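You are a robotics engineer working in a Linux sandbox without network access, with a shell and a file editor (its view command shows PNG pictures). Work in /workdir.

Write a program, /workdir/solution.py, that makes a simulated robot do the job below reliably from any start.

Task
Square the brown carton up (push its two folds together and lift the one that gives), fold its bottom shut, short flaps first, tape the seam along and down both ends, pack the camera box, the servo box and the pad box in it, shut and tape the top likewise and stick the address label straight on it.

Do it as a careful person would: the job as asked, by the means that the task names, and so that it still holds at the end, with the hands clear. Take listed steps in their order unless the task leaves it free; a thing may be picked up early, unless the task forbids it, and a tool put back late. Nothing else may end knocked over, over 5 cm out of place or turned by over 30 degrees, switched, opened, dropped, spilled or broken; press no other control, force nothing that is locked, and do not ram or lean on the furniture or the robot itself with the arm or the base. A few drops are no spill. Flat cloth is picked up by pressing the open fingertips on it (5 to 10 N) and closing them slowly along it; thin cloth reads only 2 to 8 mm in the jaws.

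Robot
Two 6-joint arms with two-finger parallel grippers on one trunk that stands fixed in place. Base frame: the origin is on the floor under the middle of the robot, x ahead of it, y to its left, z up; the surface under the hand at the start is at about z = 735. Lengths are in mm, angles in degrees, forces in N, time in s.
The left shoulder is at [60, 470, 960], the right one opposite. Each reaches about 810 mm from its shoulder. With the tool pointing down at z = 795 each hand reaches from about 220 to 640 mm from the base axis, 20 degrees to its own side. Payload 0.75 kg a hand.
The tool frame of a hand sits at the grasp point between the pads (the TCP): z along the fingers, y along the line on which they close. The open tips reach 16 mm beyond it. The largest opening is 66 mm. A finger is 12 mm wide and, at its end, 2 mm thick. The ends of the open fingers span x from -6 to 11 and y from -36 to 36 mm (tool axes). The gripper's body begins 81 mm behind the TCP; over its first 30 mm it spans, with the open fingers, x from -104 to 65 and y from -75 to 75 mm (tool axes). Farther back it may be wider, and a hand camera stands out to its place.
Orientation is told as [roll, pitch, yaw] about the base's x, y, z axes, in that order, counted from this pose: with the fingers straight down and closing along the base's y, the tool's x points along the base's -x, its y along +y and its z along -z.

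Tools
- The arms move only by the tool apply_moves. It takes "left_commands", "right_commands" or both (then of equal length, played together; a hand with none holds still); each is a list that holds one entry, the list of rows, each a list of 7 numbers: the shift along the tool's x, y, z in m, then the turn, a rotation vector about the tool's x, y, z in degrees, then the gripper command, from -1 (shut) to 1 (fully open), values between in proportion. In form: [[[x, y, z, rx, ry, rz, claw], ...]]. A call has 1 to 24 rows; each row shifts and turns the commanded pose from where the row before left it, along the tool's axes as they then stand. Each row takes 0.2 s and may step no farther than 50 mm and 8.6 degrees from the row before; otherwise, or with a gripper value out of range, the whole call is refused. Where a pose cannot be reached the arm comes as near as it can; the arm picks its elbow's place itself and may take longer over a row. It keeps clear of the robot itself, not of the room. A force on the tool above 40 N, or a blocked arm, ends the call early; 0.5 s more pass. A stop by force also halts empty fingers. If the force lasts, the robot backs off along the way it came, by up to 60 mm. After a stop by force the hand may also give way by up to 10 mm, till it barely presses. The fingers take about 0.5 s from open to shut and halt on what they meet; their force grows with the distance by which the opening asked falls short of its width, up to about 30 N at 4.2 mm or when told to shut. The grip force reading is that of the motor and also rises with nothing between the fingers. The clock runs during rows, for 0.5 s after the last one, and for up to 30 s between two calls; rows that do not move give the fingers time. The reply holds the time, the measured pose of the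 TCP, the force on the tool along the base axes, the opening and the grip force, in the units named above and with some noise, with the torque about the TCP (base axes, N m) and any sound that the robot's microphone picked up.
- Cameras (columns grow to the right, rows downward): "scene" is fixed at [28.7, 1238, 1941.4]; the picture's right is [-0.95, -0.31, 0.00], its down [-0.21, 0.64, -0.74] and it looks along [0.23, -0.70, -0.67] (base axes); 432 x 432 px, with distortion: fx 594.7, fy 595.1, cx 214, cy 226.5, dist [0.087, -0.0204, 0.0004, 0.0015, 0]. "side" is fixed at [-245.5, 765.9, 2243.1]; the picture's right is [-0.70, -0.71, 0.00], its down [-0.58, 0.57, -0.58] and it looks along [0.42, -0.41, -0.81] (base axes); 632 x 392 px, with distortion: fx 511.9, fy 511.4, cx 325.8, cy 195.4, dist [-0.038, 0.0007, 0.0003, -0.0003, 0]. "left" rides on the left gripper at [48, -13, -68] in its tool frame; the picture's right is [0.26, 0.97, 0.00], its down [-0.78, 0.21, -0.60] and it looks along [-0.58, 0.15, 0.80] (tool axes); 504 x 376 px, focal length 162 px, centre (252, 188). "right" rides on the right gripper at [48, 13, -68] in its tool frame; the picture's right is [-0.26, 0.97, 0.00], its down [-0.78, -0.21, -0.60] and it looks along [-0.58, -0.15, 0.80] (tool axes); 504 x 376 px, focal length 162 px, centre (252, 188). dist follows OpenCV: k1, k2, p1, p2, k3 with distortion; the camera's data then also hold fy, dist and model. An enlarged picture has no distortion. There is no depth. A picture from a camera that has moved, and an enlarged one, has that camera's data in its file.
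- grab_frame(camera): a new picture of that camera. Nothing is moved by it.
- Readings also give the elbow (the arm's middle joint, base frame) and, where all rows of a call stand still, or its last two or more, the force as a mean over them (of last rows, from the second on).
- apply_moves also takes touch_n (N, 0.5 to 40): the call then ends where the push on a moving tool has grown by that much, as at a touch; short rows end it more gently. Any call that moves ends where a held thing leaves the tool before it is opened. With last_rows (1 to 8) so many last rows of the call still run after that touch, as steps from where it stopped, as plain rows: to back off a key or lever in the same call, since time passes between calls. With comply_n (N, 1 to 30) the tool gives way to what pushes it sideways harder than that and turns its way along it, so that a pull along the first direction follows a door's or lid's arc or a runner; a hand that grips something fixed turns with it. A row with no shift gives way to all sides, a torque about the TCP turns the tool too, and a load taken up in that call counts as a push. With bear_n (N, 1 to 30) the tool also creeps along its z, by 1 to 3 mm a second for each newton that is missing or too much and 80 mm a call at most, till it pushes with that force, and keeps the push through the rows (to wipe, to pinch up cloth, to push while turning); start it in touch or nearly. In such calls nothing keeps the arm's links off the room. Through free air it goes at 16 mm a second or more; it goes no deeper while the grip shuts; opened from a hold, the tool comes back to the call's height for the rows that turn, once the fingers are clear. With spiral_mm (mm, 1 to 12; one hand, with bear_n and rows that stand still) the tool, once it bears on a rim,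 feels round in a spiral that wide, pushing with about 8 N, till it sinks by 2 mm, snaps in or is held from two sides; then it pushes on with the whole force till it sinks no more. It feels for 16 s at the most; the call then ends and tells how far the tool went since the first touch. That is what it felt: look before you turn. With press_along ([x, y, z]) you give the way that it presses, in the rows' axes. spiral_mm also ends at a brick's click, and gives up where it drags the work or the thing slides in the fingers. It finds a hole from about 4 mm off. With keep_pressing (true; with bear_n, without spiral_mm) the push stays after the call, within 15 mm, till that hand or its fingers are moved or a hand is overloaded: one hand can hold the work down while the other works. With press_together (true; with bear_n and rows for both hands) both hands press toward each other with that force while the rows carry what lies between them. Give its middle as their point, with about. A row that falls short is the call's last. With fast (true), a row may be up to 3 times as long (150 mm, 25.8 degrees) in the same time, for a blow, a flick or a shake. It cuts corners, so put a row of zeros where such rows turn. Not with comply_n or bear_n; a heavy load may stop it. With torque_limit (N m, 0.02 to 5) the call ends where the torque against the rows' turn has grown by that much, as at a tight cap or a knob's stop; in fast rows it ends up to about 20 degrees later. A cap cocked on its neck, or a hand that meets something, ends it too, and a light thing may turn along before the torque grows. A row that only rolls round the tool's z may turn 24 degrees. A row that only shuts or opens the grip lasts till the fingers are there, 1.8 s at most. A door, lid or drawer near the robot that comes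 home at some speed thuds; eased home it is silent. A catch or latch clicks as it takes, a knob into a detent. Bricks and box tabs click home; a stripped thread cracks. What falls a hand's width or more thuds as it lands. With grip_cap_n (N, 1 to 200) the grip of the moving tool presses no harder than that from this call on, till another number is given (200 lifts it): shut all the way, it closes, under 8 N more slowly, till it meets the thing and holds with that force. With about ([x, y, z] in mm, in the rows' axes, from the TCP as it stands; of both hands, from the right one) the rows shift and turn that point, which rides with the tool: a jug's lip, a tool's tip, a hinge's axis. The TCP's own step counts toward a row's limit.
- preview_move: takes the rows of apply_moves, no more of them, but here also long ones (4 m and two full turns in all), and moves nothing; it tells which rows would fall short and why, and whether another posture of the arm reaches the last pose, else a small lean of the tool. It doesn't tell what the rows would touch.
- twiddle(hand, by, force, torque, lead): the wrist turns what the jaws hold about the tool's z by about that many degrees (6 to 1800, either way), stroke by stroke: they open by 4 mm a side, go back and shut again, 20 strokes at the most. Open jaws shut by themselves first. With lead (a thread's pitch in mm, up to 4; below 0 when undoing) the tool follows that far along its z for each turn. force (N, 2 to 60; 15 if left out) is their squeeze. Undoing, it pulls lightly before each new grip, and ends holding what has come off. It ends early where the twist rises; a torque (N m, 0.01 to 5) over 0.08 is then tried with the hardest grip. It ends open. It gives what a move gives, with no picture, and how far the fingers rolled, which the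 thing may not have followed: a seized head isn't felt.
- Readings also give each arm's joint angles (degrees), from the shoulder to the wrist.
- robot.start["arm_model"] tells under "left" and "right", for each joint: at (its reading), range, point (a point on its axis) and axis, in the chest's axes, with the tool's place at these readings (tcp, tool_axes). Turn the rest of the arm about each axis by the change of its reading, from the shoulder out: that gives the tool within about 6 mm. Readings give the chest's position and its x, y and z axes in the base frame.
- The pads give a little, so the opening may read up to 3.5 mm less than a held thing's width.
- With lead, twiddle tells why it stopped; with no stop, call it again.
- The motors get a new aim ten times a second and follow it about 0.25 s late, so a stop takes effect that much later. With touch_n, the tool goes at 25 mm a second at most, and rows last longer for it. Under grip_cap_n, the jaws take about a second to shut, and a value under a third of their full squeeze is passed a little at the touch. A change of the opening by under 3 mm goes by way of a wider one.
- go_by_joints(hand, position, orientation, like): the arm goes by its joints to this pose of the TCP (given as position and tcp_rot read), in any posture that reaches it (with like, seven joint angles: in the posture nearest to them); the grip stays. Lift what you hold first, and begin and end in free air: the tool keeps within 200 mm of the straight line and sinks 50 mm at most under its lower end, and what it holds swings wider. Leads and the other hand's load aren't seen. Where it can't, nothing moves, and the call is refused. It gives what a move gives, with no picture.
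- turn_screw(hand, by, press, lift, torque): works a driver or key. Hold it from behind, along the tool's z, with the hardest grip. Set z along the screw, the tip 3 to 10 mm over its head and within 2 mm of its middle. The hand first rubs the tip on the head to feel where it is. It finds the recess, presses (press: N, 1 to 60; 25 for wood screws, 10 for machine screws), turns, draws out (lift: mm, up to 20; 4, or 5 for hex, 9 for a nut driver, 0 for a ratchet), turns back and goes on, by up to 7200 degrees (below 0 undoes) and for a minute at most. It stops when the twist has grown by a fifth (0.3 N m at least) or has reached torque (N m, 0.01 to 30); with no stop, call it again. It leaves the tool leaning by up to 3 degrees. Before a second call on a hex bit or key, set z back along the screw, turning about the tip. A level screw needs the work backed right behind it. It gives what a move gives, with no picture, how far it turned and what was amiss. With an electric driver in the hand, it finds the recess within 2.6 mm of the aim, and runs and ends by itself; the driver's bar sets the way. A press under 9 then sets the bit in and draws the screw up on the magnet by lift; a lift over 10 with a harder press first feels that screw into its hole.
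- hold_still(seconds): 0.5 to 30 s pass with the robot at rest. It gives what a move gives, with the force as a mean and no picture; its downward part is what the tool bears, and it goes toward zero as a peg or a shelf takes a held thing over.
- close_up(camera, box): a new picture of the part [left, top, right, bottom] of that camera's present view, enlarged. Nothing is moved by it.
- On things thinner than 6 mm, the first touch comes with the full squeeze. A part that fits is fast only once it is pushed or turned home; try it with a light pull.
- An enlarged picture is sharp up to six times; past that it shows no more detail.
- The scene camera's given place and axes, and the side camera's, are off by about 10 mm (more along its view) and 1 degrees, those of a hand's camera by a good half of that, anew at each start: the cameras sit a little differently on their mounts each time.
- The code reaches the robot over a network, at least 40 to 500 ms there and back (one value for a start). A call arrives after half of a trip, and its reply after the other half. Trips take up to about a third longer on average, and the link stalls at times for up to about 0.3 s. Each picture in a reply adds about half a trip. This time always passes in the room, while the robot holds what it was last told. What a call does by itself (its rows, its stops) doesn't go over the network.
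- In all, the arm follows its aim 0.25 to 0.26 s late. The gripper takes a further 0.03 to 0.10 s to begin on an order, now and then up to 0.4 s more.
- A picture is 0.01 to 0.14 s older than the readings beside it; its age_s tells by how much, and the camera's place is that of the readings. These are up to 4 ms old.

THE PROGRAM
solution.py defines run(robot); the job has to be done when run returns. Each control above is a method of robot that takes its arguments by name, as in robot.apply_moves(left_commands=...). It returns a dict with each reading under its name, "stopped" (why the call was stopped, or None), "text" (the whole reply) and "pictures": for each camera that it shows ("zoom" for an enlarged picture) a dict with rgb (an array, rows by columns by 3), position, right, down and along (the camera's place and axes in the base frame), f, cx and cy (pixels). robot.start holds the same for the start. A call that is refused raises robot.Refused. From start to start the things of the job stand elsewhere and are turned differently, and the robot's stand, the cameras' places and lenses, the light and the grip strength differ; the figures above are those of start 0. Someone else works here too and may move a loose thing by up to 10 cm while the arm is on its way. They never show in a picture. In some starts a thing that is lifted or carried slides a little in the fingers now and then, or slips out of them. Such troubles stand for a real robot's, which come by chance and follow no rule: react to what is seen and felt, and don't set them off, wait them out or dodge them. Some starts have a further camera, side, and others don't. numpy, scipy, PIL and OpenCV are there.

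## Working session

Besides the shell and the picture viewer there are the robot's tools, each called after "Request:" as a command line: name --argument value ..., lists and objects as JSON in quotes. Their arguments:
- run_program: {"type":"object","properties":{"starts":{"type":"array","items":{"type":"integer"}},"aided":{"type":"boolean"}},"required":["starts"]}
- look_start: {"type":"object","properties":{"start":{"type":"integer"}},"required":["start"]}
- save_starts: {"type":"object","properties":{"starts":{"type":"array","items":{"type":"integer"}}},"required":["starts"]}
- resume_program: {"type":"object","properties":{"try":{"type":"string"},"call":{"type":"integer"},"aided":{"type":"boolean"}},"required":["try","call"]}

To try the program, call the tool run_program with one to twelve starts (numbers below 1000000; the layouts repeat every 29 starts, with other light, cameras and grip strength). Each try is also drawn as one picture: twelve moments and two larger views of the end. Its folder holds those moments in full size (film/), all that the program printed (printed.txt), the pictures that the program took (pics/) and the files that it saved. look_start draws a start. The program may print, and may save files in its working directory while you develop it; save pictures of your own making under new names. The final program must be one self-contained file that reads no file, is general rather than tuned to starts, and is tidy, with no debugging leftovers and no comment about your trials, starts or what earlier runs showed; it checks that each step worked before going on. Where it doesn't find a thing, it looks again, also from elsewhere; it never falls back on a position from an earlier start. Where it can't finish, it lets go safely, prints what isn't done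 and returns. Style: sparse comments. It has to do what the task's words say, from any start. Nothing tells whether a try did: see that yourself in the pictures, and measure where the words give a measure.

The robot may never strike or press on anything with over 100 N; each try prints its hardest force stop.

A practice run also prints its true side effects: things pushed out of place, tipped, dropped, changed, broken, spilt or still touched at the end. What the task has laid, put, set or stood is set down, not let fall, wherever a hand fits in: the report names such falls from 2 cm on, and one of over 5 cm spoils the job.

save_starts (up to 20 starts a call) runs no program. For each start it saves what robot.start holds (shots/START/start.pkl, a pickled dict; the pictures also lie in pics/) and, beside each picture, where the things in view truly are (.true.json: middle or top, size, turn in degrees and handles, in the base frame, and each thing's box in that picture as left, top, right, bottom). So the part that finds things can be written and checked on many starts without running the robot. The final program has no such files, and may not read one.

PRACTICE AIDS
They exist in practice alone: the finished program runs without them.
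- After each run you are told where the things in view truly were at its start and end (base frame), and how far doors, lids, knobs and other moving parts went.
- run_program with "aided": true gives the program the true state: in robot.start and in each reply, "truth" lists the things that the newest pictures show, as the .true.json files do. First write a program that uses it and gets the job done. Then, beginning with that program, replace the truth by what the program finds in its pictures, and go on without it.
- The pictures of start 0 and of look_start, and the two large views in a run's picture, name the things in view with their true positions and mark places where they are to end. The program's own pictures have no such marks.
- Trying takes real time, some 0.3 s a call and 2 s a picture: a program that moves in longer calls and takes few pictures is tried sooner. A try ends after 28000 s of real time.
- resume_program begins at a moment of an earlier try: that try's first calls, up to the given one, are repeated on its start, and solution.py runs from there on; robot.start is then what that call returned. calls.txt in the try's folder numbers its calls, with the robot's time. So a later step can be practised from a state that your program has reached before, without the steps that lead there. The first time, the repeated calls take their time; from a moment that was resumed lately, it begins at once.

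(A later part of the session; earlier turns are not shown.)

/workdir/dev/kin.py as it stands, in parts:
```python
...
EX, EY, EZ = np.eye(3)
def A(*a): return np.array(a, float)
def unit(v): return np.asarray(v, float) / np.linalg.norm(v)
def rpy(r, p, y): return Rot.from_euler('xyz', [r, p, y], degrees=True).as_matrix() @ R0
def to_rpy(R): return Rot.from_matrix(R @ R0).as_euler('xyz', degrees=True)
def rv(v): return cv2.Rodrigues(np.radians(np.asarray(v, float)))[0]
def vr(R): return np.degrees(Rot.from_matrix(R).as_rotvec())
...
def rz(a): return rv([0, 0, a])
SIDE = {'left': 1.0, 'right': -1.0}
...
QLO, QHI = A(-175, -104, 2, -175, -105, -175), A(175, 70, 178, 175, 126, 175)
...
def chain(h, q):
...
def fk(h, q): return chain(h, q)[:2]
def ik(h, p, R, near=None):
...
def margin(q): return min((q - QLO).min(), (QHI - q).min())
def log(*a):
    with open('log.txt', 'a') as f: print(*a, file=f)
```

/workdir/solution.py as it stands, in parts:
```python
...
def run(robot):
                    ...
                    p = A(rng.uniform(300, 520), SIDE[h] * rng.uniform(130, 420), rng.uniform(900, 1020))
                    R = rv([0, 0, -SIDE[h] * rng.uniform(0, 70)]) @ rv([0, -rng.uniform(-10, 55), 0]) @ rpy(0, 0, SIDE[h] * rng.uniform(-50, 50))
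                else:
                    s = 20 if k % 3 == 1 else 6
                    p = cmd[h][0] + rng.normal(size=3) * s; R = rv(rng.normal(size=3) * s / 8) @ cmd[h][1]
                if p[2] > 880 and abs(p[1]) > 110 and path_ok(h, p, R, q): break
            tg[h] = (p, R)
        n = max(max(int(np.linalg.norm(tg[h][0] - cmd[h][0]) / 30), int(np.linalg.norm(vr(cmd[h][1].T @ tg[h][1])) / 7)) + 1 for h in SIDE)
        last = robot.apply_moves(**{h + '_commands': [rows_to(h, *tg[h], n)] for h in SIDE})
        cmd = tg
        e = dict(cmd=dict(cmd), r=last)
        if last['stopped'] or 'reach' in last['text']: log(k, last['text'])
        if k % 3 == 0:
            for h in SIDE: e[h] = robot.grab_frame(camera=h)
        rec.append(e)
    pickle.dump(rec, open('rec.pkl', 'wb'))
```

View /tmp/m.png

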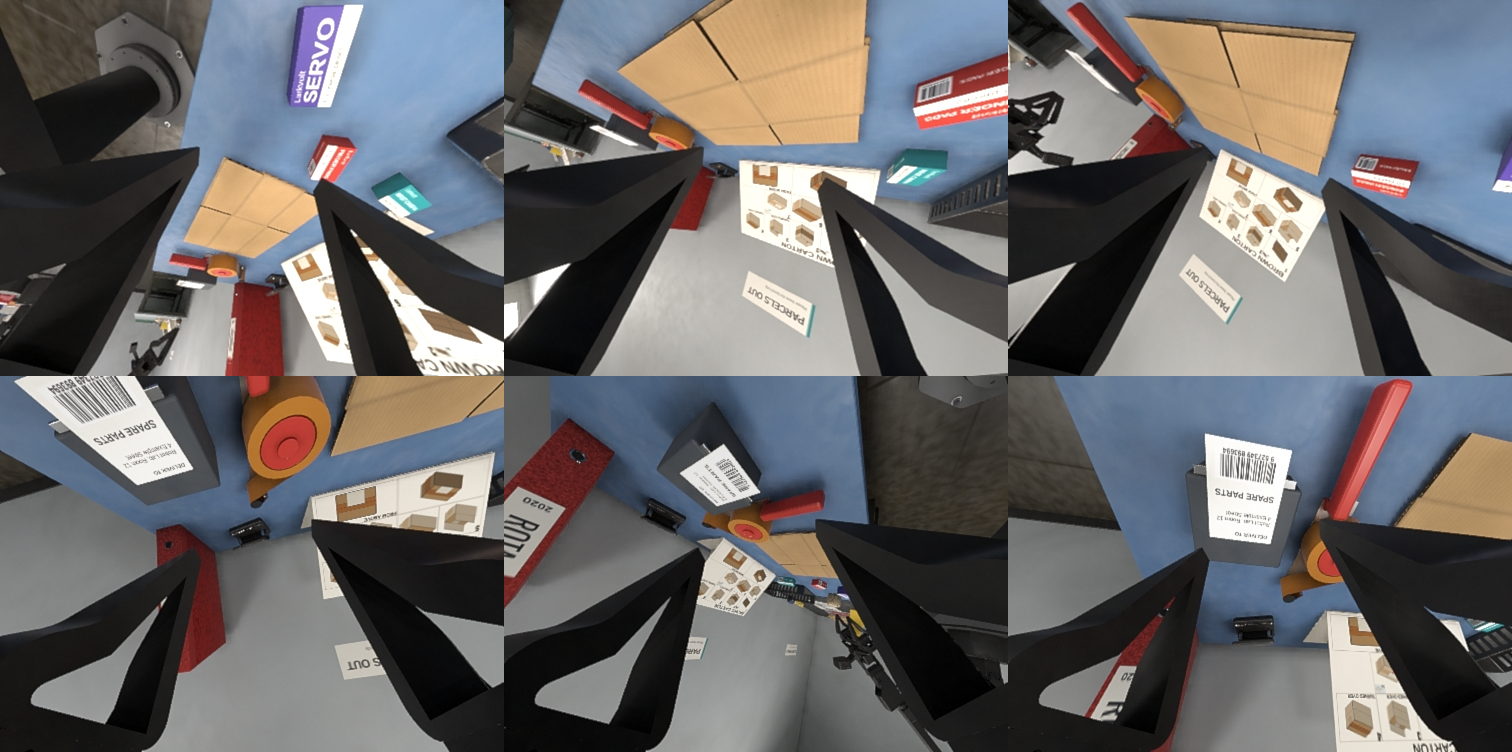

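```bash
cd /workdir/dev; cat > vis0.py <<'EOF'
import itertools
from scipy.optimize import least_squares
from scipy import ndimage
CORN = np.array(list(itertools.product([-.5, .5], repeat=3)))
EDGES = [(i, j) for i in range(8) for j in range(i) if bin(i ^ j).count('1') == 1]
def slab(o, u, v, w): return o + (CORN + .5) @ np.array([u, v, w])
def carton_panels(shear=2.0, flaps=None):
    # frame: x along the long wall (left to right), y from the front wall to the back wall, z from bottom to top; origin = middle of the front wall
    t = 3.5
    d = A(np.cos(np.radians(shear)), np.sin(np.radians(shear)), 0)
    fl = A(-110, 0, 0); fr = A(110, 0, 0)
    gap = A(0, 3.5 * abs(d[0]), 0)
    bl = fl + 150 * d + gap; br = fr + 150 * d + gap
    walls = dict(front=(fl, fr), right=(fr, fr + 150 * d), back=(br, bl), left=(bl, fl + gap))
    out = {}
    for n, (a, b) in walls.items():
        u = b - a; L = np.linalg.norm(u); e = u / L; inw = np.cross(EZ, e)
        H = 50.5 if L > 200 else 46.7
        out[n] = slab(a - H * EZ - inw * t / 2, u, inw * t, 2 * H * EZ)
        for end, s in (('bottom', -1), ('top', 1)):
            ang = np.radians((flaps or {}).get((n, end), 0))
            f = s * EZ * np.cos(ang) + inw * np.sin(ang); nn = np.cross(e, f)
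            m = 1.5 if L > 200 else 4
            out[n, end] = slab(a + m * e + s * H * EZ - nn * t / 2, u - 2 * m * e, nn * t, f * 76)
    return out
def cam(p): return np.array(p['position']), np.c_[p['right'], p['down'], p['along']]
def project(p, C, R, P):
    d = (P - C) @ R
    z = np.maximum(d[..., 2:], 1.0)
    return d[..., :2] / z * p['f'] + [p['cx'], p['cy']], d[..., 2]
def brown(rgb):
    f = rgb.astype('f4') + 4
    s = f.sum(2)
    return (f[..., 0] - f[..., 2]) / s, s / 3
def silhouette(p, C, R, solids, step=6):
    H, W = p['rgb'].shape[:2]
    m = np.zeros((H * 2, W * 2), np.uint8)
    P, T = [], []
    for S in solids:
        uv, z = project(p, C, R, S)
        if z.min() < 10: continue
        cv2.fillConvexPoly(m, cv2.convexHull(np.clip((uv + .25) * 32, -1e6, 1e6).astype('i4')), 1, shift=4)
        for i, j in EDGES:
            L = np.linalg.norm(S[j] - S[i])
            if L > 20:
                t = (np.arange(int(L / step)) + .5) / int(L / step)
                P.append(S[i] + t[:, None] * (S[j] - S[i])); T.append(np.tile((S[j] - S[i]) / L, (len(t), 1)))
    if not P: return np.zeros((0, 3)), np.zeros((0, 2)), np.zeros((0, 2))
    P, T = np.vstack(P), np.vstack(T)
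    uv, _ = project(p, C, R, P); t = project(p, C, R, P + T)[0] - uv
    n = np.c_[t[:, 1], -t[:, 0]] / np.maximum(np.linalg.norm(t, axis=1), 1e-9)[:, None]
    def at(q): return ndimage.map_coordinates(m, (q[:, ::-1].T + .25) * 2, order=0, cval=1) > 0
    a, b = at(uv + .8 * n) | at(uv + 3 * n), at(uv - .8 * n) | at(uv - 3 * n)
    n[a] *= -1
    k = a != b
    return P[k], uv[k], n[k]
def find_edges(p, uv, n, reach):
    if 'b' not in p: p['b'], p['v'] = brown(p['rgb']); p['rb'] = p['rgb'][..., 0].astype('f4') - p['rgb'][..., 2]
    s = np.arange(-reach - 3, reach + 3.01, .5)
    q = uv[:, None] + s[None, :, None] * n[:, None]
    get = lambda im: ndimage.map_coordinates(im, [q[..., 1], q[..., 0]], order=1, cval=np.nan)
    b, v, rb = get(p['b']), get(p['v']), get(p['rb'])
    inner, outer = b[:, :-12], b[:, 12:]
    g = (rb[:, 4:-8] - rb[:, 8:-4])
    ok = (inner > .1) & (inner < .33) & (outer < -.03) & (v[:, 12:] > 35)
    g = np.where(ok, g, 0)
    k = (g * (1 - .3 * np.abs(s[6:-6]) / reach)).argmax(1); i = np.arange(len(k))
    good = g[i, k] > 15
    mid = (rb[i, k] + rb[i, k + 12]) / 2
    w = np.stack([rb[i, k + j] for j in range(13)], 1)
    frac = np.clip((w - w[:, -1:]) / np.maximum(w[:, :1] - w[:, -1:], 1), 0, 1)
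    off = s[k] + (frac.sum(1) - .5) * .5
    return off, good & np.isfinite(off)
EOF
cat > an4.py <<'EOF'
exec(open('/workdir/dev/kin.py').read()); exec(open('/workdir/dev/vis0.py').read())
data={}
for st in (0,4,5):
    rec=pickle.load(open(f'../runs/007_start{st}/rec.pkl','rb'))
    T={}
    for e in rec[::3]:
        for h in SIDE:
            for t in e[h]['truth']: T[t['name']]=t
    c=T['brown carton']; 
    d=np.array(T['brown carton back wall']['pivot'])-T['brown carton left wall']['pivot']; yaw=np.degrees(np.arctan2(d[1],d[0]))
    Rc=rz(yaw)@np.c_[EX,EZ,-EY]
    solids=[A(*c['centre'][:2],736.8)+S@Rc.T for S in carton_panels().values()]
    vis=[]
    for h in SIDE:
      for e in rec[::3]:
        p=e[h]['pictures'][h]; C,R=cam(p); x=np.zeros(6)
        for reach in (20,12,6,3,2):
            P,uv,n=silhouette(p,C+x[:3],rv(x[3:])@R,solids)
            if len(P)<20: break
            off,ok=find_edges(p,uv,n,reach)
            if ok.sum()<20: break
            tgt=(uv+off[:,None]*n)[ok]
            s=least_squares(lambda x:np.r_[((project(p,C+x[:3],rv(x[3:])@R,P[ok])[0]-tgt)*n[ok]).sum(1),x[:3]/30,x[3:]/8],x,loss='soft_l1',f_scale=reach/6,x_scale=[5,5,5,1,1,1]); x=s.x
        else:
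            sd=np.sqrt(np.diag(np.linalg.inv(s.jac.T@s.jac)))
            tcp=np.array(e['r'][h+'_position']); Rt=rpy(*e['r'][h+'_tcp_rot']); q=np.delete(e['r'][h+'_joint angles'],2)
            data.setdefault((st,h),[]).append(dict(q=q,p={k:v for k,v in p.items() if k not in('rgb','b','v','rb')},P=P[ok],tgt=tgt,n=n[ok],r=e['r']))
            dt=C+x[:3]+rv(x[3:])@(tcp-C)-tcp
            if sd[3:].max()<.8 and st<5: print(st,h,ok.sum(),'dC',x[:3],'rot',x[3:],'rot_tool',Rt.T@x[3:],'dtcp',dt,'rms %.2f'%np.sqrt(np.mean(s.fun[:-6]**2)),'sd %.1f'%sd[3:].max(),q.round())
            im=p['rgb'].copy()
            for a in project(p,C+x[:3],rv(x[3:])@R,P)[0]: cv2.circle(im,tuple(np.clip(a.round(),-9,999).astype(int)),1,(0,255,0),-1)
            vis.append(im)
    if st==0: cv2.imwrite('/tmp/m.png',np.vstack([np.hstack(vis[:3]),np.hstack(vis[-3:])])[...,::-1])
pickle.dump(data,open('/tmp/caldata.pkl','wb'))
EOF
python3 an4.py
```

```text
0 left 165 dC [ 1.3  4.  -6.4] rot [ 2.4  1.3 -2.9] rot_tool [1.  2.7 2.8] dtcp [-2.6  5.3 -9.3] rms 0.26 sd 0.8 [  6.   3. 115.  10.  58. -74.]
0 left 138 dC [ 2.3 -0.1 -7.1] rot [ 2.3 -0.5 -2.8] rot_tool [-1.2  1.2  3.2] dtcp [ 1.1 -0.8 -8. ] rms 0.62 sd 0.7 [ 39.  -7. 124.   3.  45.   0.]
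0 left 179 dC [ 1.   2.5 -6.1] rot [ 2.4 -0.7 -2.4] rot_tool [-1.8  1.8  2.3] dtcp [ 0.5  4.  -7.1] rms 0.46 sd 0.8 [ 41.  -1. 114.  -0.  68. -20.]
0 left 157 dC [-13.9 -13.5   0.8] rot [ 3.7 -2.4 -1.2] rot_tool [-2.5 -0.7  3.7] dtcp [-13.4 -13.6   2.6] rms 0.31 sd 0.5 [ 49. -10. 135. -35.  19.  60.]
0 left 135 dC [-30.2  -8.7  14.3] rot [ 4.4 -0.9 -1.6] rot_tool [-2.8  2.2  3.1] dtcp [-31.   -8.6  12. ] rms 0.23 sd 0.8 [  6. -18. 136.  58.  48. -51.]
0 left 118 dC [ 2.  -3.  -5.3] rot [ 2.3 -1.5 -2.5] rot_tool [-0.8 -0.3  3.6] dtcp [ 1.1 -5.1 -4.8] rms 0.14 sd 0.8 [ 52.   4. 117. -34.  31.  36.]
0 left 260 dC [ 2.1  1.1 -4.1] rot [ 2.8 -0.4 -1.6] rot_tool [-0.8  2.8  1.4] dtcp [ 1.6  4.3 -5.9] rms 0.38 sd 0.5 [ 40.   8.  89.  -2.  88. -46.]
0 right 148 dC [-164.3   30.3   88.8] rot [ -4.9  -7.2 -12.8] rot_tool [ 9.8  1.5 11.9] dtcp [-150.3   13.9   92.7] rms 0.39 sd 0.5 [ 34.  -7. 126.  -3.  55. -23.]
0 right 238 dC [-13.4   3.3   9.3] rot [ 3.8  1.5 -5.5] rot_tool [-0.5 -2.8  6.2] dtcp [-9.5 -0.  11.2] rms 0.28 sd 0.4 [  2. -26. 135.  34.  60. -57.]
0 right 156 dC [-13.6   4.6   7.9] rot [ 3.7  1.3 -5.4] rot_tool [-1.7 -2.1  6.1] dtcp [-10.7   3.3   9.6] rms 0.23 sd 0.6 [ 22.   6.  95.   8.  66. -34.]
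0 right 169 dC [-13.7  -3.    1.6] rot [ 4.2  2.4 -5.4] rot_tool [ 0.6 -0.8  7.2] dtcp [-8.7 -6.9  3.7] rms 0.29 sd 0.4 [ 20.  -5. 129.  41.  21. -83.]
0 right 85 dC [-94.4  22.3 -88.7] rot [ 16.7  -5.3 -15.9] rot_tool [ 4.9 -9.8 21. ] dtcp [-82.2   7.6 -70.9] rms 1.04 sd 0.5 [  6. -21. 144.  21.  23. -68.]
0 right 119 dC [-13.   -7.2  10.8] rot [ 3.   2.8 -5.3] rot_tool [ 1.3 -2.1  6.3] dtcp [ -8.3 -12.5  10.7] rms 0.21 sd 0.5 [  -8.    6.  128.   71.   53. -101.]
4 left 252 dC [  0.6  -0.4 -11.4] rot [-1.   0.8 -2.9] rot_tool [ 1.5 -0.8  2.6] dtcp [ -2.9  -2.8 -10.8] rms 0.27 sd 0.4 [  6.   3. 115.  10.  57. -74.]
4 left 218 dC [ 3.8 -6.8 -4.7] rot [ 0.6 -1.1 -2.5] rot_tool [ 1.  -0.2  2.6] dtcp [ 2.2 -9.6 -3.8] rms 0.81 sd 0.2 [ 22.   1. 134.  82.  16. -89.]
4 left 228 dC [ 5.9 -3.8 -3.8] rot [ 0.1 -1.6 -2.4] rot_tool [ 1.3 -0.3  2.6] dtcp [ 5.2 -6.9 -1.8] rms 0.54 sd 0.2 [ 14.  -1. 143. 101.  25. -92.]
4 left 200 dC [  3.2   5.9 -17.5] rot [-0.2 -0.7 -3.8] rot_tool [ 0.9 -0.5  3.7] dtcp [  1.5   1.9 -16.7] rms 0.27 sd 0.4 [ 39.  -7. 124.   3.  45.  -1.]
4 left 192 dC [ 5.5 -1.3 -6.6] rot [ 2.1  0.4 -2. ] rot_tool [-0.   0.8  2.8] dtcp [ 4.5 -2.9 -8. ] rms 0.33 sd 0.4 [ 49.  -5. 116. -34.  45.  28.]
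4 left 255 dC [  2.5   5.3 -15.8] rot [-1.1  0.8 -3.1] rot_tool [ 1.1 -0.5  3.2] dtcp [ -0.5   2.4 -15.6] rms 0.42 sd 0.5 [ 41.  -1. 114.  -0.  68. -20.]
4 left 275 dC [ 4.1  1.5 -6.4] rot [-0.9  1.3 -2.8] rot_tool [1.1 1.  2.9] dtcp [ 2.4 -1.8 -7.4] rms 0.34 sd 0.7 [14. 10. 88.  0. 86. -2.]
4 left 230 dC [ 6.6  0.9 -7.7] rot [ 2.  -0.1 -2.1] rot_tool [-0.7 -0.1  2.9] dtcp [ 7.2 -0.6 -7.1] rms 0.24 sd 0.3 [ 61.   2. 114. -33.  50.  84.]
4 left 261 dC [ 3.9 -0.4 -6.3] rot [-0.9  1.6 -2.7] rot_tool [1.3 1.  2.8] dtcp [ 1.  -3.2 -7.1] rms 0.48 sd 0.7 [ 18.  29.  68.   2.  91. -15.]
4 left 163 dC [ 4.  -1.3 -7.6] rot [ 1.   0.2 -2.5] rot_tool [0.7 0.6 2.5] dtcp [ 2.2 -3.5 -8.4] rms 0.35 sd 0.2 [ 36.  11. 114.  -4.  26.  -6.]
4 left 246 dC [ 6.4  0.1 -7.7] rot [ 1.7 -0.8 -2. ] rot_tool [-0.2  0.2  2.8] dtcp [ 5.9 -1.9 -7.2] rms 0.29 sd 0.2 [ 49. -10. 135. -35.  18.  59.]
4 left 242 dC [ 3.9 -4.2 -5.7] rot [-0.2 -1.5 -2.5] rot_tool [1.4 0.  2.6] dtcp [ 2.6 -7.2 -3.8] rms 0.44 sd 0.3 [  7. -18. 136.  57.  47. -50.]
4 left 181 dC [ 5.8  0.1 -7.5] rot [ 1.7 -0.2 -2.1] rot_tool [0.  0.4 2.7] dtcp [ 4.7 -1.7 -8.3] rms 0.18 sd 0.2 [ 52.   4. 117. -34.  32.  36.]
4 left 322 dC [ 3.1  0.4 -7.8] rot [-0.4  1.7 -2.8] rot_tool [ 1.9 -0.1  2.7] dtcp [-1.  -1.2 -8.2] rms 0.44 sd 0.4 [ 23.  12.  88.   1.  76. -52.]
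4 left 169 dC [-13.9 -16.5   6.6] rot [ 2.3 -2.  -1.1] rot_tool [-1.5 -0.5  2.8] dtcp [-13.4 -16.7   8. ] rms 0.31 sd 0.8 [  8.   5. 106.  42.  45. -28.]
4 left 186 dC [ 3.3 -3.6 -8.8] rot [-0.5 -0.8 -2.9] rot_tool [ 1.1 -1.4  2.5] dtcp [-0.2 -5.5 -7.7] rms 0.40 sd 0.4 [  -6.   10.  117.   52.   47. -123.]
4 left 308 dC [ 1.2  0.5 -8.4] rot [-0.3  1.7 -2.6] rot_tool [ 1.5 -0.   2.7] dtcp [-2.7 -0.3 -8.6] rms 0.45 sd 0.4 [ 40.   8.  89.  -2.  87. -45.]
4 left 202 dC [ 4.4 -1.2 -8. ] rot [ 0.2 -0.1 -3. ] rot_tool [ 1.4 -0.9  2.5] dtcp [ 0.9 -3.2 -8.2] rms 0.76 sd 0.4 [  17.    3.  128.   48.   22. -104.]
4 right 166 dC [-6.9 -0.3  1.1] rot [-2.8 -2.8  1.9] rot_tool [ 1.9  0.6 -3.9] dtcp [-7.7  0.3  0.7] rms 0.44 sd 0.6 [  7. -22. 142.  35.  31. -90.]
4 right 128 dC [-1.2  6.5  1.4] rot [-1.  -1.5  3.9] rot_tool [-2.2 -0.4 -3.6] dtcp [-2.4 11.9  3.3] rms 0.20 sd 0.7 [ 47.  -8. 129. -60.  18.  83.]
4 right 250 dC [ 2.7  3.6 -5.3] rot [-0.2 -2.5  3.5] rot_tool [ 1.9 -1.4 -3.6] dtcp [ 3.   6.1 -3.6] rms 0.25 sd 0.3 [ 34.  -7. 126.  -3.  55. -22.]
4 right 215 dC [ 3.1 -0.5 -4.1] rot [-2.2 -2.5  2. ] rot_tool [ 1.8  0.3 -3.4] dtcp [ 2.7  0.1 -3.7] rms 0.30 sd 0.6 [  3. -27. 136.  33.  59. -57.]
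4 right 164 dC [ 1.8  5.  -3.5] rot [-1.1 -2.7  2.8] rot_tool [ 1.8  0.2 -3.6] dtcp [ 1.   5.6 -3.3] rms 0.33 sd 0.5 [ 22.  22.  87.  14.  56. -64.]
4 right 259 dC [ 2.6  4.2 -1.4] rot [-0.3 -2.7  3.2] rot_tool [ 1.8 -0.2 -3.7] dtcp [ 1.6  5.2 -0.7] rms 0.29 sd 0.3 [ 37.  -6. 121.   8.  52. -53.]
4 right 194 dC [ 2.2  1.4 -0.2] rot [-2.2 -2.8  2.3] rot_tool [ 1.3 -0.  -4. ] dtcp [ 0.6  2.8 -0.1] rms 0.26 sd 0.6 [ 20.  -5. 128.  41.  21. -83.]
4 right 263 dC [ 4.   1.4 -4.4] rot [-1.2 -2.4  3.2] rot_tool [ 1.9  0.1 -3.7] dtcp [ 3.3  2.3 -4.1] rms 0.27 sd 0.4 [ 14.  -8. 125.  10.  52. -63.]
4 right 240 dC [-1.7  0.2 -9.3] rot [-2.7 -1.9  1.9] rot_tool [ 0.8  1.4 -3.5] dtcp [ -3.4   1.7 -10.1] rms 0.37 sd 0.4 [  -7.    6.  128.   71.   52. -100.]
```

```bash
cd /workdir/dev; cat > an5.py <<'EOF'
exec(open('/workdir/dev/kin.py').read()); exec(open('/workdir/dev/vis0.py').read())
np.set_printoptions(precision=2)
def grav(h,q):
    p,R,ax,pt=chain(h,q)
    F=np.zeros(6)
    for c,n,m in ((pt[2],2,.8),(pt[3],3,.7),(p-100*R[:,2]-20*R[:,0],6,.7)):
        for j in range(n): F[j]+=m*9.81*ax[j]@np.cross(c-pt[j],-EZ)/1000
    return F
def camof(h,d,x,mode):
    q=d['q']; p0,R0_=fk(h,q); C,R=cam(d['p'])
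    c=R0_.T@(C-p0); Rm=R0_.T@R
    dq=x[:6]+x[12:18]*d['g']*('g' in mode)+x[18:24]*np.tanh(d['g']/.05)*('b' in mode)+x[24:30]*d['s']*('s' in mode)
    p1,R1=fk(h,q+dq)
    return p1+R1@(c+x[6:9]), R1@rv(x[9:12])@Rm
for st in (0,4,5):
    rec=pickle.load(open(f'../runs/007_start{st}/rec.pkl','rb'))
    T={}
    for e in rec[::3]:
        for h in SIDE:
            for t in e[h]['truth']: T[t['name']]=t
    c=T['brown carton']; 
    d=np.array(T['brown carton back wall']['pivot'])-T['brown carton left wall']['pivot']; yaw=np.degrees(np.arctan2(d[1],d[0]))
    Rc=rz(yaw)@np.c_[EX,EZ,-EY]
    solids=[A(*c['centre'][:2],736.8)+S@Rc.T for S in carton_panels().values()]
    for h in SIDE:
        D=[]
        for k in range(3,60,3):
            e=rec[k]; q=np.delete(e['r'][h+'_joint angles'],2)
            D.append(dict(q=q,p=e[h]['pictures'][h],g=grav(h,q),s=np.sign(q-np.delete(rec[k-1]['r'][h+'_joint angles'],2))))
        sig=np.r_[[3]*6,[5]*3,[.7]*3,[.5]*6,[1]*12]
        def fit(x,mode,fs):
            def f(x):
                r=[x/sig]
                for d in D:
                    if len(d['P']): r.append(((project(d['p'],*camof(h,d,x,mode),d['P'])[0]-d['tgt'])*d['n']).sum(1))
                return np.concatenate(r)
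            s=least_squares(f,x,loss='cauchy',f_scale=fs,x_scale=sig,max_nfev=12)
            return s.x,np.median(np.abs(s.fun[30:]))*1.48,len(s.fun)
        x=np.zeros(30)
        for reach in (20,12,6,3):
            for d in D:
                P,uv,n=silhouette(d['p'],*camof(h,d,x,'g'),solids,12)
                if len(P): off,ok=find_edges(d['p'],uv,n,reach); d['P'],d['tgt'],d['n']=P[ok],(uv+off[:,None]*n)[ok],n[ok]
                else: d['P']=P
            x,r,N=fit(x,'g',reach/5)
        for mode in ('','g','gb','gbs'):
            y,r,N=fit(x,mode,.6)
            print(st,h,mode,'%.2f'%r,N,'off',y[:6],'mount',y[6:12],'g',y[12:18] if 'g' in mode else '',y[18:24] if 'b' in mode else '',y[24:] if 's' in mode else '')
EOF
time python3 an5.py
```

```text
0 left  0.30 1136 off [ 0.88  0.56 -0.39 -3.02  0.74 -0.27] mount [ 1.37 -0.34  5.78  0.71 -0.02  0.08] g   
0 left g 0.26 1136 off [ 0.88  0.77 -0.57 -3.04  0.75 -0.32] mount [ 1.93 -0.2   6.33  0.78 -0.12  0.04] g [ 0.   -0.04  0.03  0.09  0.12 -0.11]  
0 left gb 0.25 1136 off [ 0.87  0.78 -0.56 -3.06  0.75 -0.31] mount [ 2.05 -0.37  5.8   0.78 -0.09  0.04] g [-0.   -0.03  0.02  0.31 -0.03 -0.01] [ 0.    0.07 -0.06 -0.1   0.04 -0.04] 
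0 left gbs 0.27 1136 off [ 0.85  0.77 -0.62 -3.06  0.73 -0.3 ] mount [ 2.04 -0.66  5.76  0.78 -0.11  0.04] g [ 0.   -0.02  0.04  0.19  0.08 -0.02] [ 0.    0.07 -0.06 -0.07  0.01 -0.06] [-0.04 -0.02 -0.   -0.04  0.02 -0.08]
0 right  0.37 1018 off [-0.58 -0.01  0.33  2.47 -1.09  4.35] mount [ 5.29  6.58 -7.56 -0.75 -0.37 -0.05] g   
0 right g 0.33 1018 off [-0.62 -0.67  0.45  2.48 -1.26  4.29] mount [ 4.11  6.35 -6.3  -0.92 -0.27  0.05] g [-0.    0.07  0.05  0.1  -0.06 -0.08]  
0 right gb 0.31 1018 off [-0.64 -0.81  0.68  2.53 -1.34  4.29] mount [ 3.42  5.98 -6.32 -0.95 -0.28  0.06] g [ 0.    0.08  0.02  0.01 -0.75 -0.01] [ 0.   -0.08  0.07  0.1   0.21  0.04] 
0 right gbs 0.29 1018 off [-0.66 -0.6   0.59  2.53 -1.31  4.21] mount [ 3.75  6.22 -6.89 -0.92 -0.29  0.07] g [ 0.    0.06  0.03  0.05 -0.66 -0.01] [-0.   -0.06  0.06  0.07  0.17 -0.05] [-0.   -0.   -0.02  0.03 -0.01  0.04]
4 left  0.39 2073 off [-0.09  0.33 -0.19  0.23  0.79 -2.85] mount [-1.98 -1.22  7.75  0.5  -0.38  0.02] g   
4 left g 0.29 2073 off [-0.15  0.91 -0.38  0.23  0.9  -2.92] mount [-1.52 -1.99  7.    0.46 -0.39  0.04] g [-0.   -0.06 -0.01 -0.31 -0.16 -0.25]  
4 left gb 0.29 2073 off [-0.15  0.79 -0.35  0.24  0.88 -2.89] mount [-1.57 -1.94  7.16  0.46 -0.39  0.07] g [ 0.   -0.06  0.   -0.34 -0.09  0.01] [ 0.    0.07 -0.04  0.01 -0.02 -0.06] 
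4 left gbs 0.27 2073 off [-0.14  0.88 -0.41  0.23  0.9  -2.91] mount [-1.39 -2.06  6.9   0.44 -0.43  0.04] g [ 0.   -0.06 -0.   -0.37 -0.06  0.03] [ 0.    0.08 -0.04 -0.   -0.03 -0.06] [-0.01  0.   -0.   -0.02  0.01  0.02]
4 right  0.31 1288 off [ 1.1  -0.08  0.17 -1.85 -1.64 -1.57] mount [ 0.76  0.92  3.92  0.22 -0.45 -0.08] g   
4 right g 0.24 1288 off [ 1.04 -0.92  0.79 -1.77 -1.8  -1.57] mount [-0.93 -0.16  4.51  0.1  -0.23 -0.08] g [ 0.    0.06 -0.03  0.18  0.12  2.78]  
4 right gb 0.24 1288 off [ 1.04 -0.81  0.66 -1.77 -1.78 -1.57] mount [-0.77 -0.16  4.48  0.09 -0.23 -0.08] g [ 0.    0.05 -0.02  0.28  0.17  0.01] [ 0.   -0.08  0.07 -0.04 -0.02  0.2 ] 
4 right gbs 0.23 1288 off [ 1.03 -0.79  0.69 -1.76 -1.79 -1.61] mount [-0.86 -0.16  4.36  0.09 -0.22 -0.07] g [-0.    0.05 -0.03  0.22  0.22  0.01] [ 0.   -0.07  0.07 -0.03 -0.03  0.16] [ 0.    0.01 -0.    0.01  0.01  0.03]
5 left  0.38 1349 off [-0.55  0.38 -0.33  0.82  1.21 -1.77] mount [-0.7  -0.6   3.52 -0.18 -0.7  -0.04] g   
5 left g 0.34 1349 off [-0.57  0.76 -0.38  0.83  1.19 -1.78] mount [-0.57 -0.71  2.71 -0.18 -0.66  0.  ] g [ 0.   -0.05 -0.01 -0.55 -0.02  0.1 ]  
5 left gb 0.33 1349 off [-0.57  0.65 -0.27  0.85  1.19 -1.8 ] mount [-0.94 -0.86  3.11 -0.21 -0.63 -0.01] g [ 0.   -0.06 -0.02 -0.76 -0.   -0.03] [ 0.    0.07 -0.03  0.08 -0.    0.1 ] 
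5 left gbs 0.30 1349 off [-0.58  0.6  -0.26  0.86  1.15 -1.84] mount [-0.71 -0.81  3.9  -0.17 -0.67 -0.02] g [-0.   -0.06 -0.01 -0.72  0.13 -0.02] [-0.    0.06 -0.03  0.1  -0.03  0.05] [-0.02  0.05  0.03  0.01 -0.01 -0.02]
5 right  0.37 1080 off [-1.06  0.42 -0.5   2.59  1.13 -2.47] mount [-5.59  1.96  7.39 -0.37 -0.22 -0.  ] g   
5 right g 0.29 1080 off [-1.02  1.16 -1.06  2.57  1.34 -2.43] mount [-4.48  2.45  6.38 -0.22 -0.34 -0.05] g [ 0.   -0.06  0.03 -0.04 -0.07 -0.01]  
5 right gb 0.29 1080 off [-1.01  1.14 -1.01  2.55  1.37 -2.43] mount [-4.32  2.59  6.21 -0.2  -0.32 -0.06] g [ 0.   -0.06  0.03  0.04  0.04 -0.02] [-0.    0.09 -0.09 -0.05 -0.04  0.01] 
5 right gbs 0.27 1080 off [-1.    1.31 -0.8   2.53  1.37 -2.44] mount [-4.04  2.72  5.8  -0.18 -0.42 -0.05] g [ 0.   -0.08 -0.04 -0.18  0.06 -0.01] [-0.    0.1  -0.08  0.02 -0.05 -0.09] [-0.01 -0.03 -0.04 -0.01  0.01  0.02]
real	1m49.660s
user	2m15.938s
sys	0m0.510s
```

```bash
cd /workdir/dev; cat > an6.py <<'EOF'
exec(open('/workdir/dev/kin.py').read())
from scipy.optimize import least_squares
np.set_printoptions(precision=2)
def levers(h,q):
    p,R,ax,pt=chain(h,q)
    F=np.zeros((6,3))
    for k,(c,n) in enumerate(((pt[2],2),(pt[3],3),(p-100*R[:,2]-10*R[:,0],6))):
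        for j in range(n): F[j,k]=ax[j]@np.cross(c-pt[j],-EZ)/1000
    return F
sets=[]
for st in (0,4,5):
    rec=pickle.load(open(f'../runs/007_start{st}/rec.pkl','rb'))
    for h in SIDE:
        path=[];idx=[];Q=[]
        q=np.delete(rec[0]['r'][h+'_joint angles'],2)
        for a,b in zip(rec[:-1],rec[1:]):
            (p0,Ra),(p1,Rb)=a['cmd'][h],b['cmd'][h]; w=vr(Ra.T@Rb)
            for t in np.linspace(0,1,9)[1:]:
                q=ik(h,p0+(p1-p0)*t,Ra@rv(w*t),q); path.append(q)
            idx.append(len(path)-1); Q.append(np.delete(b['r'][h+'_joint angles'],2))
        path=np.array(path); G=np.array([levers(h,q).sum(1) for q in path])
        sets.append((st,h,path,np.array(idx),np.array(Q),G))
def sim(path,G,j,x):
    g,f0,f1,c=x
    tgt=path[:,j]+g*G[:,j]+c; f=f0+f1*np.abs(G[:,j]); y=tgt[0]; out=[]
    for t,ff in zip(tgt,f):
        y=min(max(y,t-ff),t+ff); out.append(y)
    return np.array(out)
for j in range(6):
    for st,h,path,idx,Q,G in sets:
        s=least_squares(lambda x:np.r_[(sim(path,G,j,x)[idx]-Q[:,j])[2:],x[2]*.1,x[0]*.02],[1,.3,0,0],loss='soft_l1',f_scale=.2)
        print(j,st,h,s.x,'%.2f'%np.std(s.fun),end=' | ')
    print()
s=least_squares(lambda x:(sim(path,G,1,x)[idx]-Q[:,1])[2:],[1,.3,0,0]); print(s.fun.round(1))
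EOF
python3 an6.py
```

```text
0 0 left [0.   0.21 0.   0.02] 0.20 | 0 0 right [0.   0.2  0.   0.06] 0.22 | 0 4 left [0.   0.22 0.   0.06] 0.14 | 0 4 right [0.   0.23 0.   0.06] 0.15 | 0 5 left [0.   0.31 0.   0.03] 0.19 | 0 5 right [0.   0.19 0.   0.05] 0.18 | 
1 0 left [1.23 0.54 0.62 0.1 ] 0.21 | 1 0 right [0.67 0.23 0.95 0.46] 0.20 | 1 4 left [1.14 0.5  0.7  0.21] 0.14 | 1 4 right [1.1  0.37 0.73 0.1 ] 0.15 | 1 5 left [0.96 0.69 0.46 0.33] 0.21 | 1 5 right [1.05 0.52 0.65 0.11] 0.22 | 
2 0 left [-0.46  0.49  0.06  0.67] 0.23 | 2 0 right [ 1.47 -0.45  1.78 -0.47] 0.25 | 2 4 left [0.74 0.28 0.46 0.01] 0.20 | 2 4 right [ 0.72  0.42  0.11 -0.09] 0.18 | 2 5 left [ 0.57  0.6  -0.2   0.07] 0.24 | 2 5 right [-0.45  0.29  0.37  0.64] 0.31 | 
3 0 left [ 7.65  0.09  1.04 -0.07] 0.37 | 3 0 right [ 7.51  0.13  0.86 -0.16] 0.41 | 3 4 left [ 1.18  0.23  2.06 -0.17] 0.39 | 3 4 right [10.72  0.14  0.32 -0.07] 0.28 | 3 5 left [ 2.53  0.23  1.16 -0.2 ] 0.33 | 3 5 right [ 9.18  0.13  1.09 -0.13] 0.44 | 
4 0 left [ 4.69  0.39 -0.82 -0.06] 0.22 | 4 0 right [ 1.76  0.3   0.43 -0.05] 0.22 | 4 4 left [ 3.81  0.44 -3.43 -0.13] 0.23 | 4 4 right [ 2.13  0.33 -0.23 -0.05] 0.19 | 4 5 left [ 5.21  0.3  -0.69 -0.18] 0.31 | 4 5 right [ 1.92  0.39 -0.29 -0.05] 0.27 | 
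5 0 left [-4.26  0.24  0.3   0.13] 0.50 | 5 0 right [-4.14  0.31  0.09  0.13] 0.46 | 5 4 left [-3.97  0.28  0.19  0.1 ] 0.37 | 5 4 right [-0.12  0.32 -0.06  0.08] 0.32 | 5 5 left [14.54  0.34  0.1   0.11] 0.35 | 5 5 right [-2.98  0.3  -0.01  0.05] 0.48 | 
[-0.2  0.2 -0.   0.4  0.5  0.3 -0.2 -0.2  0.  -0.1  0.2 -0.   0.2 -0.2 -0.2 -0.1 -0.  -0.2  0.1  0.2  0.1  0.4  0.5  0.3  0.2  0.   0.1 -0.3 -0.4 -0.4 -0.1  0.2  0.1  0.   0.1 -0.  -0.2 -0.1 -0.1
 -0.1  0.2  0.1  0.3  0.3  0.3 -0.2 -0.2 -0.2 -0.2 -0.3 -0.3 -0.2 -0.2 -0.4  0.1  0.   0. ]
```

```bash
cd /workdir/dev; cat > bot.py <<'EOF'

TABLE = 735.0
def aim(z, x=None, y=None):
    z = unit(z)
    if y is None: y = unit(np.cross(z, x))
    x = unit(np.cross(y, z))
    return np.c_[x, np.cross(z, x), z]
def levers(h, q):
    p, R, ax, pt = chain(h, q)
    G = np.zeros(6)
    for c, n in ((pt[2], 2), (pt[3], 3), (p - 100 * R[:, 2] - 10 * R[:, 0], 6)):
        G[:n] += (ax[:n] * np.cross(c - pt[:n], -EZ)).sum(1) / 1000
    return G
def droop(h, q):
    G = levers(h, q)
    return G * A(0, 1.05, .5, 5, 3, 0) + A(.04, .2, .1, 0, -.08, .1), A(.22, .5 + .65 * abs(G[1]), .5, .22, .32, .3)
class Stop(Exception): pass
class Arm:
    def __init__(s, h, q):
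        s.h, s.off, s.mount = h, np.zeros(6), np.zeros(6)
        s.q = q.copy(); s.cmd = fk(h, q); s.way = np.zeros(6); s.trim = np.zeros(6); s.grip = 1.0
    def true(s, q): return fk(s.h, q + s.off)
    @property
    def goal(s): return s.true(s.q)
    def solve(s, p, R, near=None):
        near = s.q if near is None else near
        q = ik(s.h, p, R, near + s.off) - s.off
        if margin(q) < 1.5 or np.linalg.norm(s.true(q)[0] - p) > 1:
            raise Stop(f'{s.h} hand cannot reach {p} {to_rpy(R)} {q}')
        return q
    def row(s, q, grip):
        d = q - s.q
        s.way = np.clip(s.way + d / .15, -1, 1); s.trim *= np.exp(-np.abs(d) / 10); s.q = q; s.grip = grip
        sag, rub = droop(s.h, q)
        p, R = fk(s.h, np.clip(q - sag + rub * s.way + s.trim, QLO + .3, QHI - .3))
        p0, Ra = s.cmd
        d, w = Ra.T @ (p - p0), vr(Ra.T @ R)
        d *= min(1, 49.5 / max(np.linalg.norm(d), 1e-9)); w *= min(1, 8.55 / max(np.linalg.norm(w), 1e-9))
        s.cmd = (p0 + Ra @ d, Ra @ rv(w))
        return [*map(float, d / 1000), *map(float, w), float(grip)]
def claw(mm): return float(np.clip(mm / 33 - 1, -1, 1))
class Bot:
    def __init__(s, robot):
        s.r, s.last = robot, robot.start
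        s.arm = {h: Arm(h, s.joints(h)) for h in SIDE}
    def joints(s, h): return np.delete(np.array(s.last[h + '_joint angles'], float), 2)
    def read(s, h): return np.array(s.last[h + '_position'], float), rpy(*s.last[h + '_tcp_rot'])
    def fine(s, h): return ik(h, *s.read(h), s.joints(h))
    def pose(s, h): return s.arm[h].true(s.fine(h))
    def force(s, h): return np.array(s.last[h + '_force'], float)
    def opening(s, h): return s.last[h + '_opening']
    def jump(s, h, p, R, like=None):
        a = s.arm[h]
        q = a.solve(p, R, ik(h, p, R) if like is None else like)
        a.way = np.sign(q - s.joints(h)); a.trim[:] = 0; a.q = q
        sag, rub = droop(h, q)
        a.cmd = fk(h, q - sag + rub * a.way)
        s.last = s.r.go_by_joints(hand=h, position=a.cmd[0].tolist(), orientation=to_rpy(a.cmd[1]).tolist(), like=np.insert(q, 2, 0).tolist())
        s.note('jump', [h])
    def note(s, tag, hands):
        for h in hands:
            p, R = s.pose(h); g = s.arm[h].goal
            log('%.0f' % s.last['time_s'], tag, h[0], g[0], 'err', p - g[0], vr(R @ g[1].T), 'F', s.force(h), 'op', s.opening(h), (s.last['stopped'] or '')[:90], 'REACH' if 'reach' in s.last['text'] else '')
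    def play(s, tracks, **kw):
        n = max(map(len, tracks.values()))
        Q = {}
        for h, t in tracks.items():
            a = s.arm[h]; q = a.q; Q[h] = []
            for p, R, g in t + t[-1:] * (n - len(t)):
                q = a.solve(p, R, q); Q[h].append((q, g))
        for i in range(0, n, 24):
            rows = {h + '_commands': [[s.arm[h].row(*e) for e in Q[h][i:i + 24]]] for h in Q}
            s.last = s.r.apply_moves(**rows, **kw)
            s.note('move', Q)
            if s.last['stopped']:
                for h in Q:
                    a = s.arm[h]; a.q = s.fine(h); a.cmd = s.read(h); a.trim[:] = 0
                return False
        return True
    def go(s, *legs, speed=150, **kw):
        # each leg: {hand: (position, orientation[, opening])}
        hands = {h for leg in legs for h in leg}
        now = {h: (*s.arm[h].goal, s.arm[h].grip) for h in hands}
        tracks = {h: [] for h in hands}
        for leg in legs:
            to = dict(now)
            for h, t in leg.items():
                to[h] = (np.asarray(t[0], float), now[h][1] if t[1] is None else t[1], claw(t[2]) if len(t) > 2 else now[h][2])
            w = {h: vr(now[h][1].T @ to[h][1]) for h in hands}
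            n = int(max(max(np.linalg.norm(to[h][0] - now[h][0]) / (speed * .2), np.linalg.norm(w[h]) / min(7, speed / 12)) for h in hands)) + 1
            for h in hands:
                for t in np.arange(1, n + 1) / n:
                    tracks[h].append((now[h][0] + t * (to[h][0] - now[h][0]), now[h][1] @ rv(t * w[h]), to[h][2]))
            now = to
        return s.play(tracks, **kw)
    def settle(s, *hands, tol=1.5, tries=3):
        for _ in range(tries):
            hands = [h for h in hands if np.linalg.norm(s.pose(h)[0] - s.arm[h].goal[0]) > tol or np.linalg.norm(vr(s.pose(h)[1].T @ s.arm[h].goal[1])) > tol * .7]
            if not hands: return
            rows = {}
            for h in hands:
                a = s.arm[h]; e = a.q - s.fine(h)
                big = np.abs(e) > .1
                a.trim += .8 * e * big
                a.way = np.where(big & (e * a.way < 0), a.way + .6 * (np.sign(e) - a.way), a.way)
                rows[h + '_commands'] = [[a.row(a.q, a.grip)]]
            s.last = s.r.apply_moves(**rows); s.note('settle', hands)
    def jaws(s, rows=3, **mm):
        kw = {k: mm.pop(k) for k in list(mm) if k not in SIDE}
        for h in mm: s.arm[h].grip = claw(mm[h])
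        s.last = s.r.apply_moves(**{h + '_commands': [[[0, 0, 0, 0, 0, 0, s.arm[h].grip]] * rows] for h in mm}, **kw)
        s.note('jaws', mm)
    def snap(s, cam, name, P=None, half=200):
        if P is None: r = s.r.grab_frame(camera=cam); p = r['pictures'][cam]
        else:
            p = s.r.start['pictures'].get(cam) if cam not in SIDE else None
            if p is None: p = s.r.grab_frame(camera=cam)['pictures'][cam]
            d = np.array(P) - p['position']; z = d @ p['along']
            u, v = p['cx'] + p['f'] * (d @ p['right']) / z, p['cy'] + p['f'] * (d @ p['down']) / z
            k = half * p['f'] / z
            H, W = p['rgb'].shape[:2]
            r = s.r.close_up(camera=cam, box=[int(max(0, u - k)), int(max(0, v - k * H / W)), int(min(W, u + k)), int(min(H, v + k * H / W))]); p = r['pictures']['zoom']
        Image.fromarray(p['rgb']).save(name + '.png')
        if 'truth' in r:
            T = {t['name'].replace('brown carton ', ''): t for t in r['truth']}
            s.T = {**getattr(s, 'T', {}), **T}
            c = T.get('brown carton')
            log('   truth', name, (c['centre'], c['yaw'], c['tilt']) if c else '', {''.join(w[0] for w in k.split()) if 'bottom' not in k and 'top' not in k else k[0] + k.split()[1][0].upper(): t['now'] for k, t in T.items() if 'now' in t and 'punch' not in k})
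        return p
EOF
cat > e1.py <<'EOF'
L, Rr = 'left', 'right'
def run(robot):
    b = Bot(robot)
    b.arm[L].off = A(.88,.56+.5,-.39,-3.02,.74,-.27); b.arm[Rr].off = A(-.58,0,.33,2.47,-1.09,4.35)
    sd = robot.start['pictures']['side']
    z = aim(A(0.7,0.714,0), x=-sd['along'])
    b.jump(L, A(400,420,1000), rpy(0,0,0))
    b.jump(Rr, A(400,-150,1000), z); b.snap('side','g1',A(400,-150,1000)-70*z[:,2],170)
    z = z @ rz(90); b.go({Rr:(A(400,-150,1000), z)}); b.snap('side','g2',A(400,-150,1000)-70*z[:,2],170)
    z = z @ rz(-90); b.go({Rr:(A(400,-150,1000), z, 0)}); b.snap('side','g3',A(400,-150,1000)-70*z[:,2],170)
    b.snap(Rr,'g4')
    e = rz(-94.4) @ EX
    c = A(361,96,TABLE); F0 = c - 110*e; K = c + 110*e
    RR = aim(-e*np.sin(np.radians(42)) - EZ*np.cos(np.radians(42)), x=-EX)
    RL = aim(e*np.sin(np.radians(42)) - EZ*np.cos(np.radians(42)), x=-EX)
    op = 26
    tipR = lambda P: P - RR @ A(0,-op/2,16)
    tipL = lambda P: P - RL @ A(0,0,16)
    b.jump(Rr, tipR(K+165*e+80*EZ), RR); b.jump(L, tipL(F0-15*e+100*EZ), RL)
    b.go({Rr:(tipR(K+165*e+15*EZ),RR,op), L:(tipL(F0-15*e+15*EZ),RL,0)}, speed=80); b.settle(L,Rr)
    b.go({Rr:(tipR(K+165*e+0*EZ),RR), L:(tipL(F0-15*e-0*EZ),RL)}, speed=30)
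    V = c+60*e+60*EZ
    b.snap('side','s0',V,330)
    b.go({Rr:(tipR(K+143*e+0*EZ),RR), L:(tipL(F0-0*e-0*EZ),RL)}, speed=30)
    b.snap('side','s1',V,330)
    def P(th):
        t = np.radians(th); d = e*np.cos(t)+EZ*np.sin(t); n = e*np.sin(t)-EZ*np.cos(t)
        return K + 2*EZ + (143-th/90*12)*d + 1*n
    for k,(a0,a1) in enumerate(((0,15),(15,45),(45,70),(70,95))):
        b.go(*[{Rr:(tipR(P(t)),RR)} for t in np.linspace(a0,a1,7)[1:]], speed=50)
        b.snap('side','s%d'%(k+2),V,330)
    b.snap('scene','s6',V,330)
    b.go({Rr:(tipR(P(95))-100*RR[:,2],RR)}, speed=40)
    b.snap('side','s7',V,330)
    robot.hold_still(seconds=10)
    b.snap('side','s8',V,330)
EOF
cat kin.py bot.py e1.py > ../solution.py
```

```text
(no output)
```

Request:
run_program --starts '[0]' --aided true

```text
start 0: the program ran to its end; ended at 52 s after 29 calls; force stops 0; side effects: none; picture: runs/008_start0/film.png
truly, at the start (base frame, mm): brown carton middle [361.0, 96.0, 737.0], turned -94.0 degrees; camera box middle [613.0, 236.0, 752.0], turned 89.0 degrees; brown carton inside top [317.0, 99.0, 813.0], turned -94.0 degrees; servo box middle [523.0, 282.0, 755.0], turned -104.0 degrees; pad box middle [439.0, 391.0, 751.0], turned 6.0 degrees; address label middle [498.0, -450.0, 810.0], turned -100.0 degrees; ball of twine middle [435.0, 520.0, 770.0], turned -90.0 degrees; brown carton back bottom flap middle [261.0, -47.0, 746.0], turned to 0.0 degrees (shut 90.0, open 0.0); brown carton back wall middle [350.0, -54.0, 746.0], turned to 178.0 degrees (shut 90.0, open 0.0); brown carton left wall middle [364.0, 131.0, 743.0], turned to 2.0 degrees (shut 90.0, open 0.0); brown carton left top flap middle [449.0, 124.0, 743.0], turned to 0.0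 degrees (shut 90.0, open 0.0); brown carton back top flap middle [438.0, -61.0, 746.0], turned to 0.0 degrees (shut 90.0, open 0.0); brown carton front bottom flap middle [273.0, 103.0, 737.0], turned to 0.0 degrees (shut 90.0, open 0.0); brown carton left bottom flap middle [279.0, 137.0, 743.0], turned to 0.0 degrees (shut 90.0, open 0.0); brown carton front top flap middle [450.0, 89.0, 737.0], turned to 0.0 degrees (shut 90.0, open 0.0); red tape gun middle [433.0, -275.0, 764.0], turned -5.0 degrees
truly, at the end (base frame, mm): brown carton middle [361.0, 93.0, 737.0], turned -94.0 degrees; camera box middle [613.0, 236.0, 752.0], turned 89.0 degrees; brown carton inside top [317.0, 96.0, 813.0], turned -94.0 degrees; servo box middle [523.0, 282.0, 755.0], turned -104.0 degrees; pad box middle [439.0, 391.0, 751.0], turned 6.0 degrees; address label middle [498.0, -450.0, 810.0], turned -100.0 degrees; brown carton left wall middle [364.0, 128.0, 743.0], turned to 2.0 degrees (shut 90.0, open 0.0); brown carton left top flap middle [448.0, 121.0, 743.0], turned to 0.0 degrees (shut 90.0, open 0.0); brown carton left bottom flap middle [279.0, 134.0, 743.0], turned to 0.0 degrees (shut 90.0, open 0.0); brown carton front top flap middle [450.0, 86.0, 737.0], turned to 0.0 degrees (shut 90.0, open 0.0); brown carton front bottom flap middle [272.0, 100.0, 737.0], turned to 0.0 degrees (shut 90.0, open 0.0); brown carton back wall middle [350.0, -57.0, 746.0], turned to 178.0 degrees (shut 90.0, open 0.0); brown carton back bottom flap middle [261.0, -50.0, 746.0], turned to 0.0 degrees (shut 90.0, open 0.0); brown carton back top flap middle [438.0, -63.0, 746.0], turned to 0.0 degrees (shut 90.0, open 0.0); red tape gun middle [439.0, -254.0, 764.0], turned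 -9.0 degrees; ball of twine middle [435.0, 520.0, 770.0], turned -90.0 degrees
truly, parts that move: brown carton back bottom flap turns from 90 (shut) to 0 (open) degrees: 0 at the start, 0 to 0 on the way, 0 at the end; brown carton back wall turns from 90 (shut) to 0 (open) degrees: 178 at the start, 178 to 178 on the way, 178 at the end; brown carton left wall turns from 90 (shut) to 0 (open) degrees: 2 at the start, 2 to 2 on the way, 2 at the end; brown carton left top flap turns from 90 (shut) to 0 (open) degrees: 0 at the start, 0 to 0 on the way, 0 at the end; brown carton back top flap turns from 90 (shut) to 0 (open) degrees: 0 at the start, 0 to 0 on the way, 0 at the end; brown carton front bottom flap turns from 90 (shut) to 0 (open) degrees: 0 at the start, 0 to 0 on the way, 0 at the end; brown carton left bottom flap turns from 90 (shut) to 0 (open) degrees: 0 at the start, 0 to 0 on the way, 0 at the end; brown carton front top flap turns from 90 (shut) to 0 (open) degrees: 0 at the start, 0 to 0 on the way, 0 at the end
```

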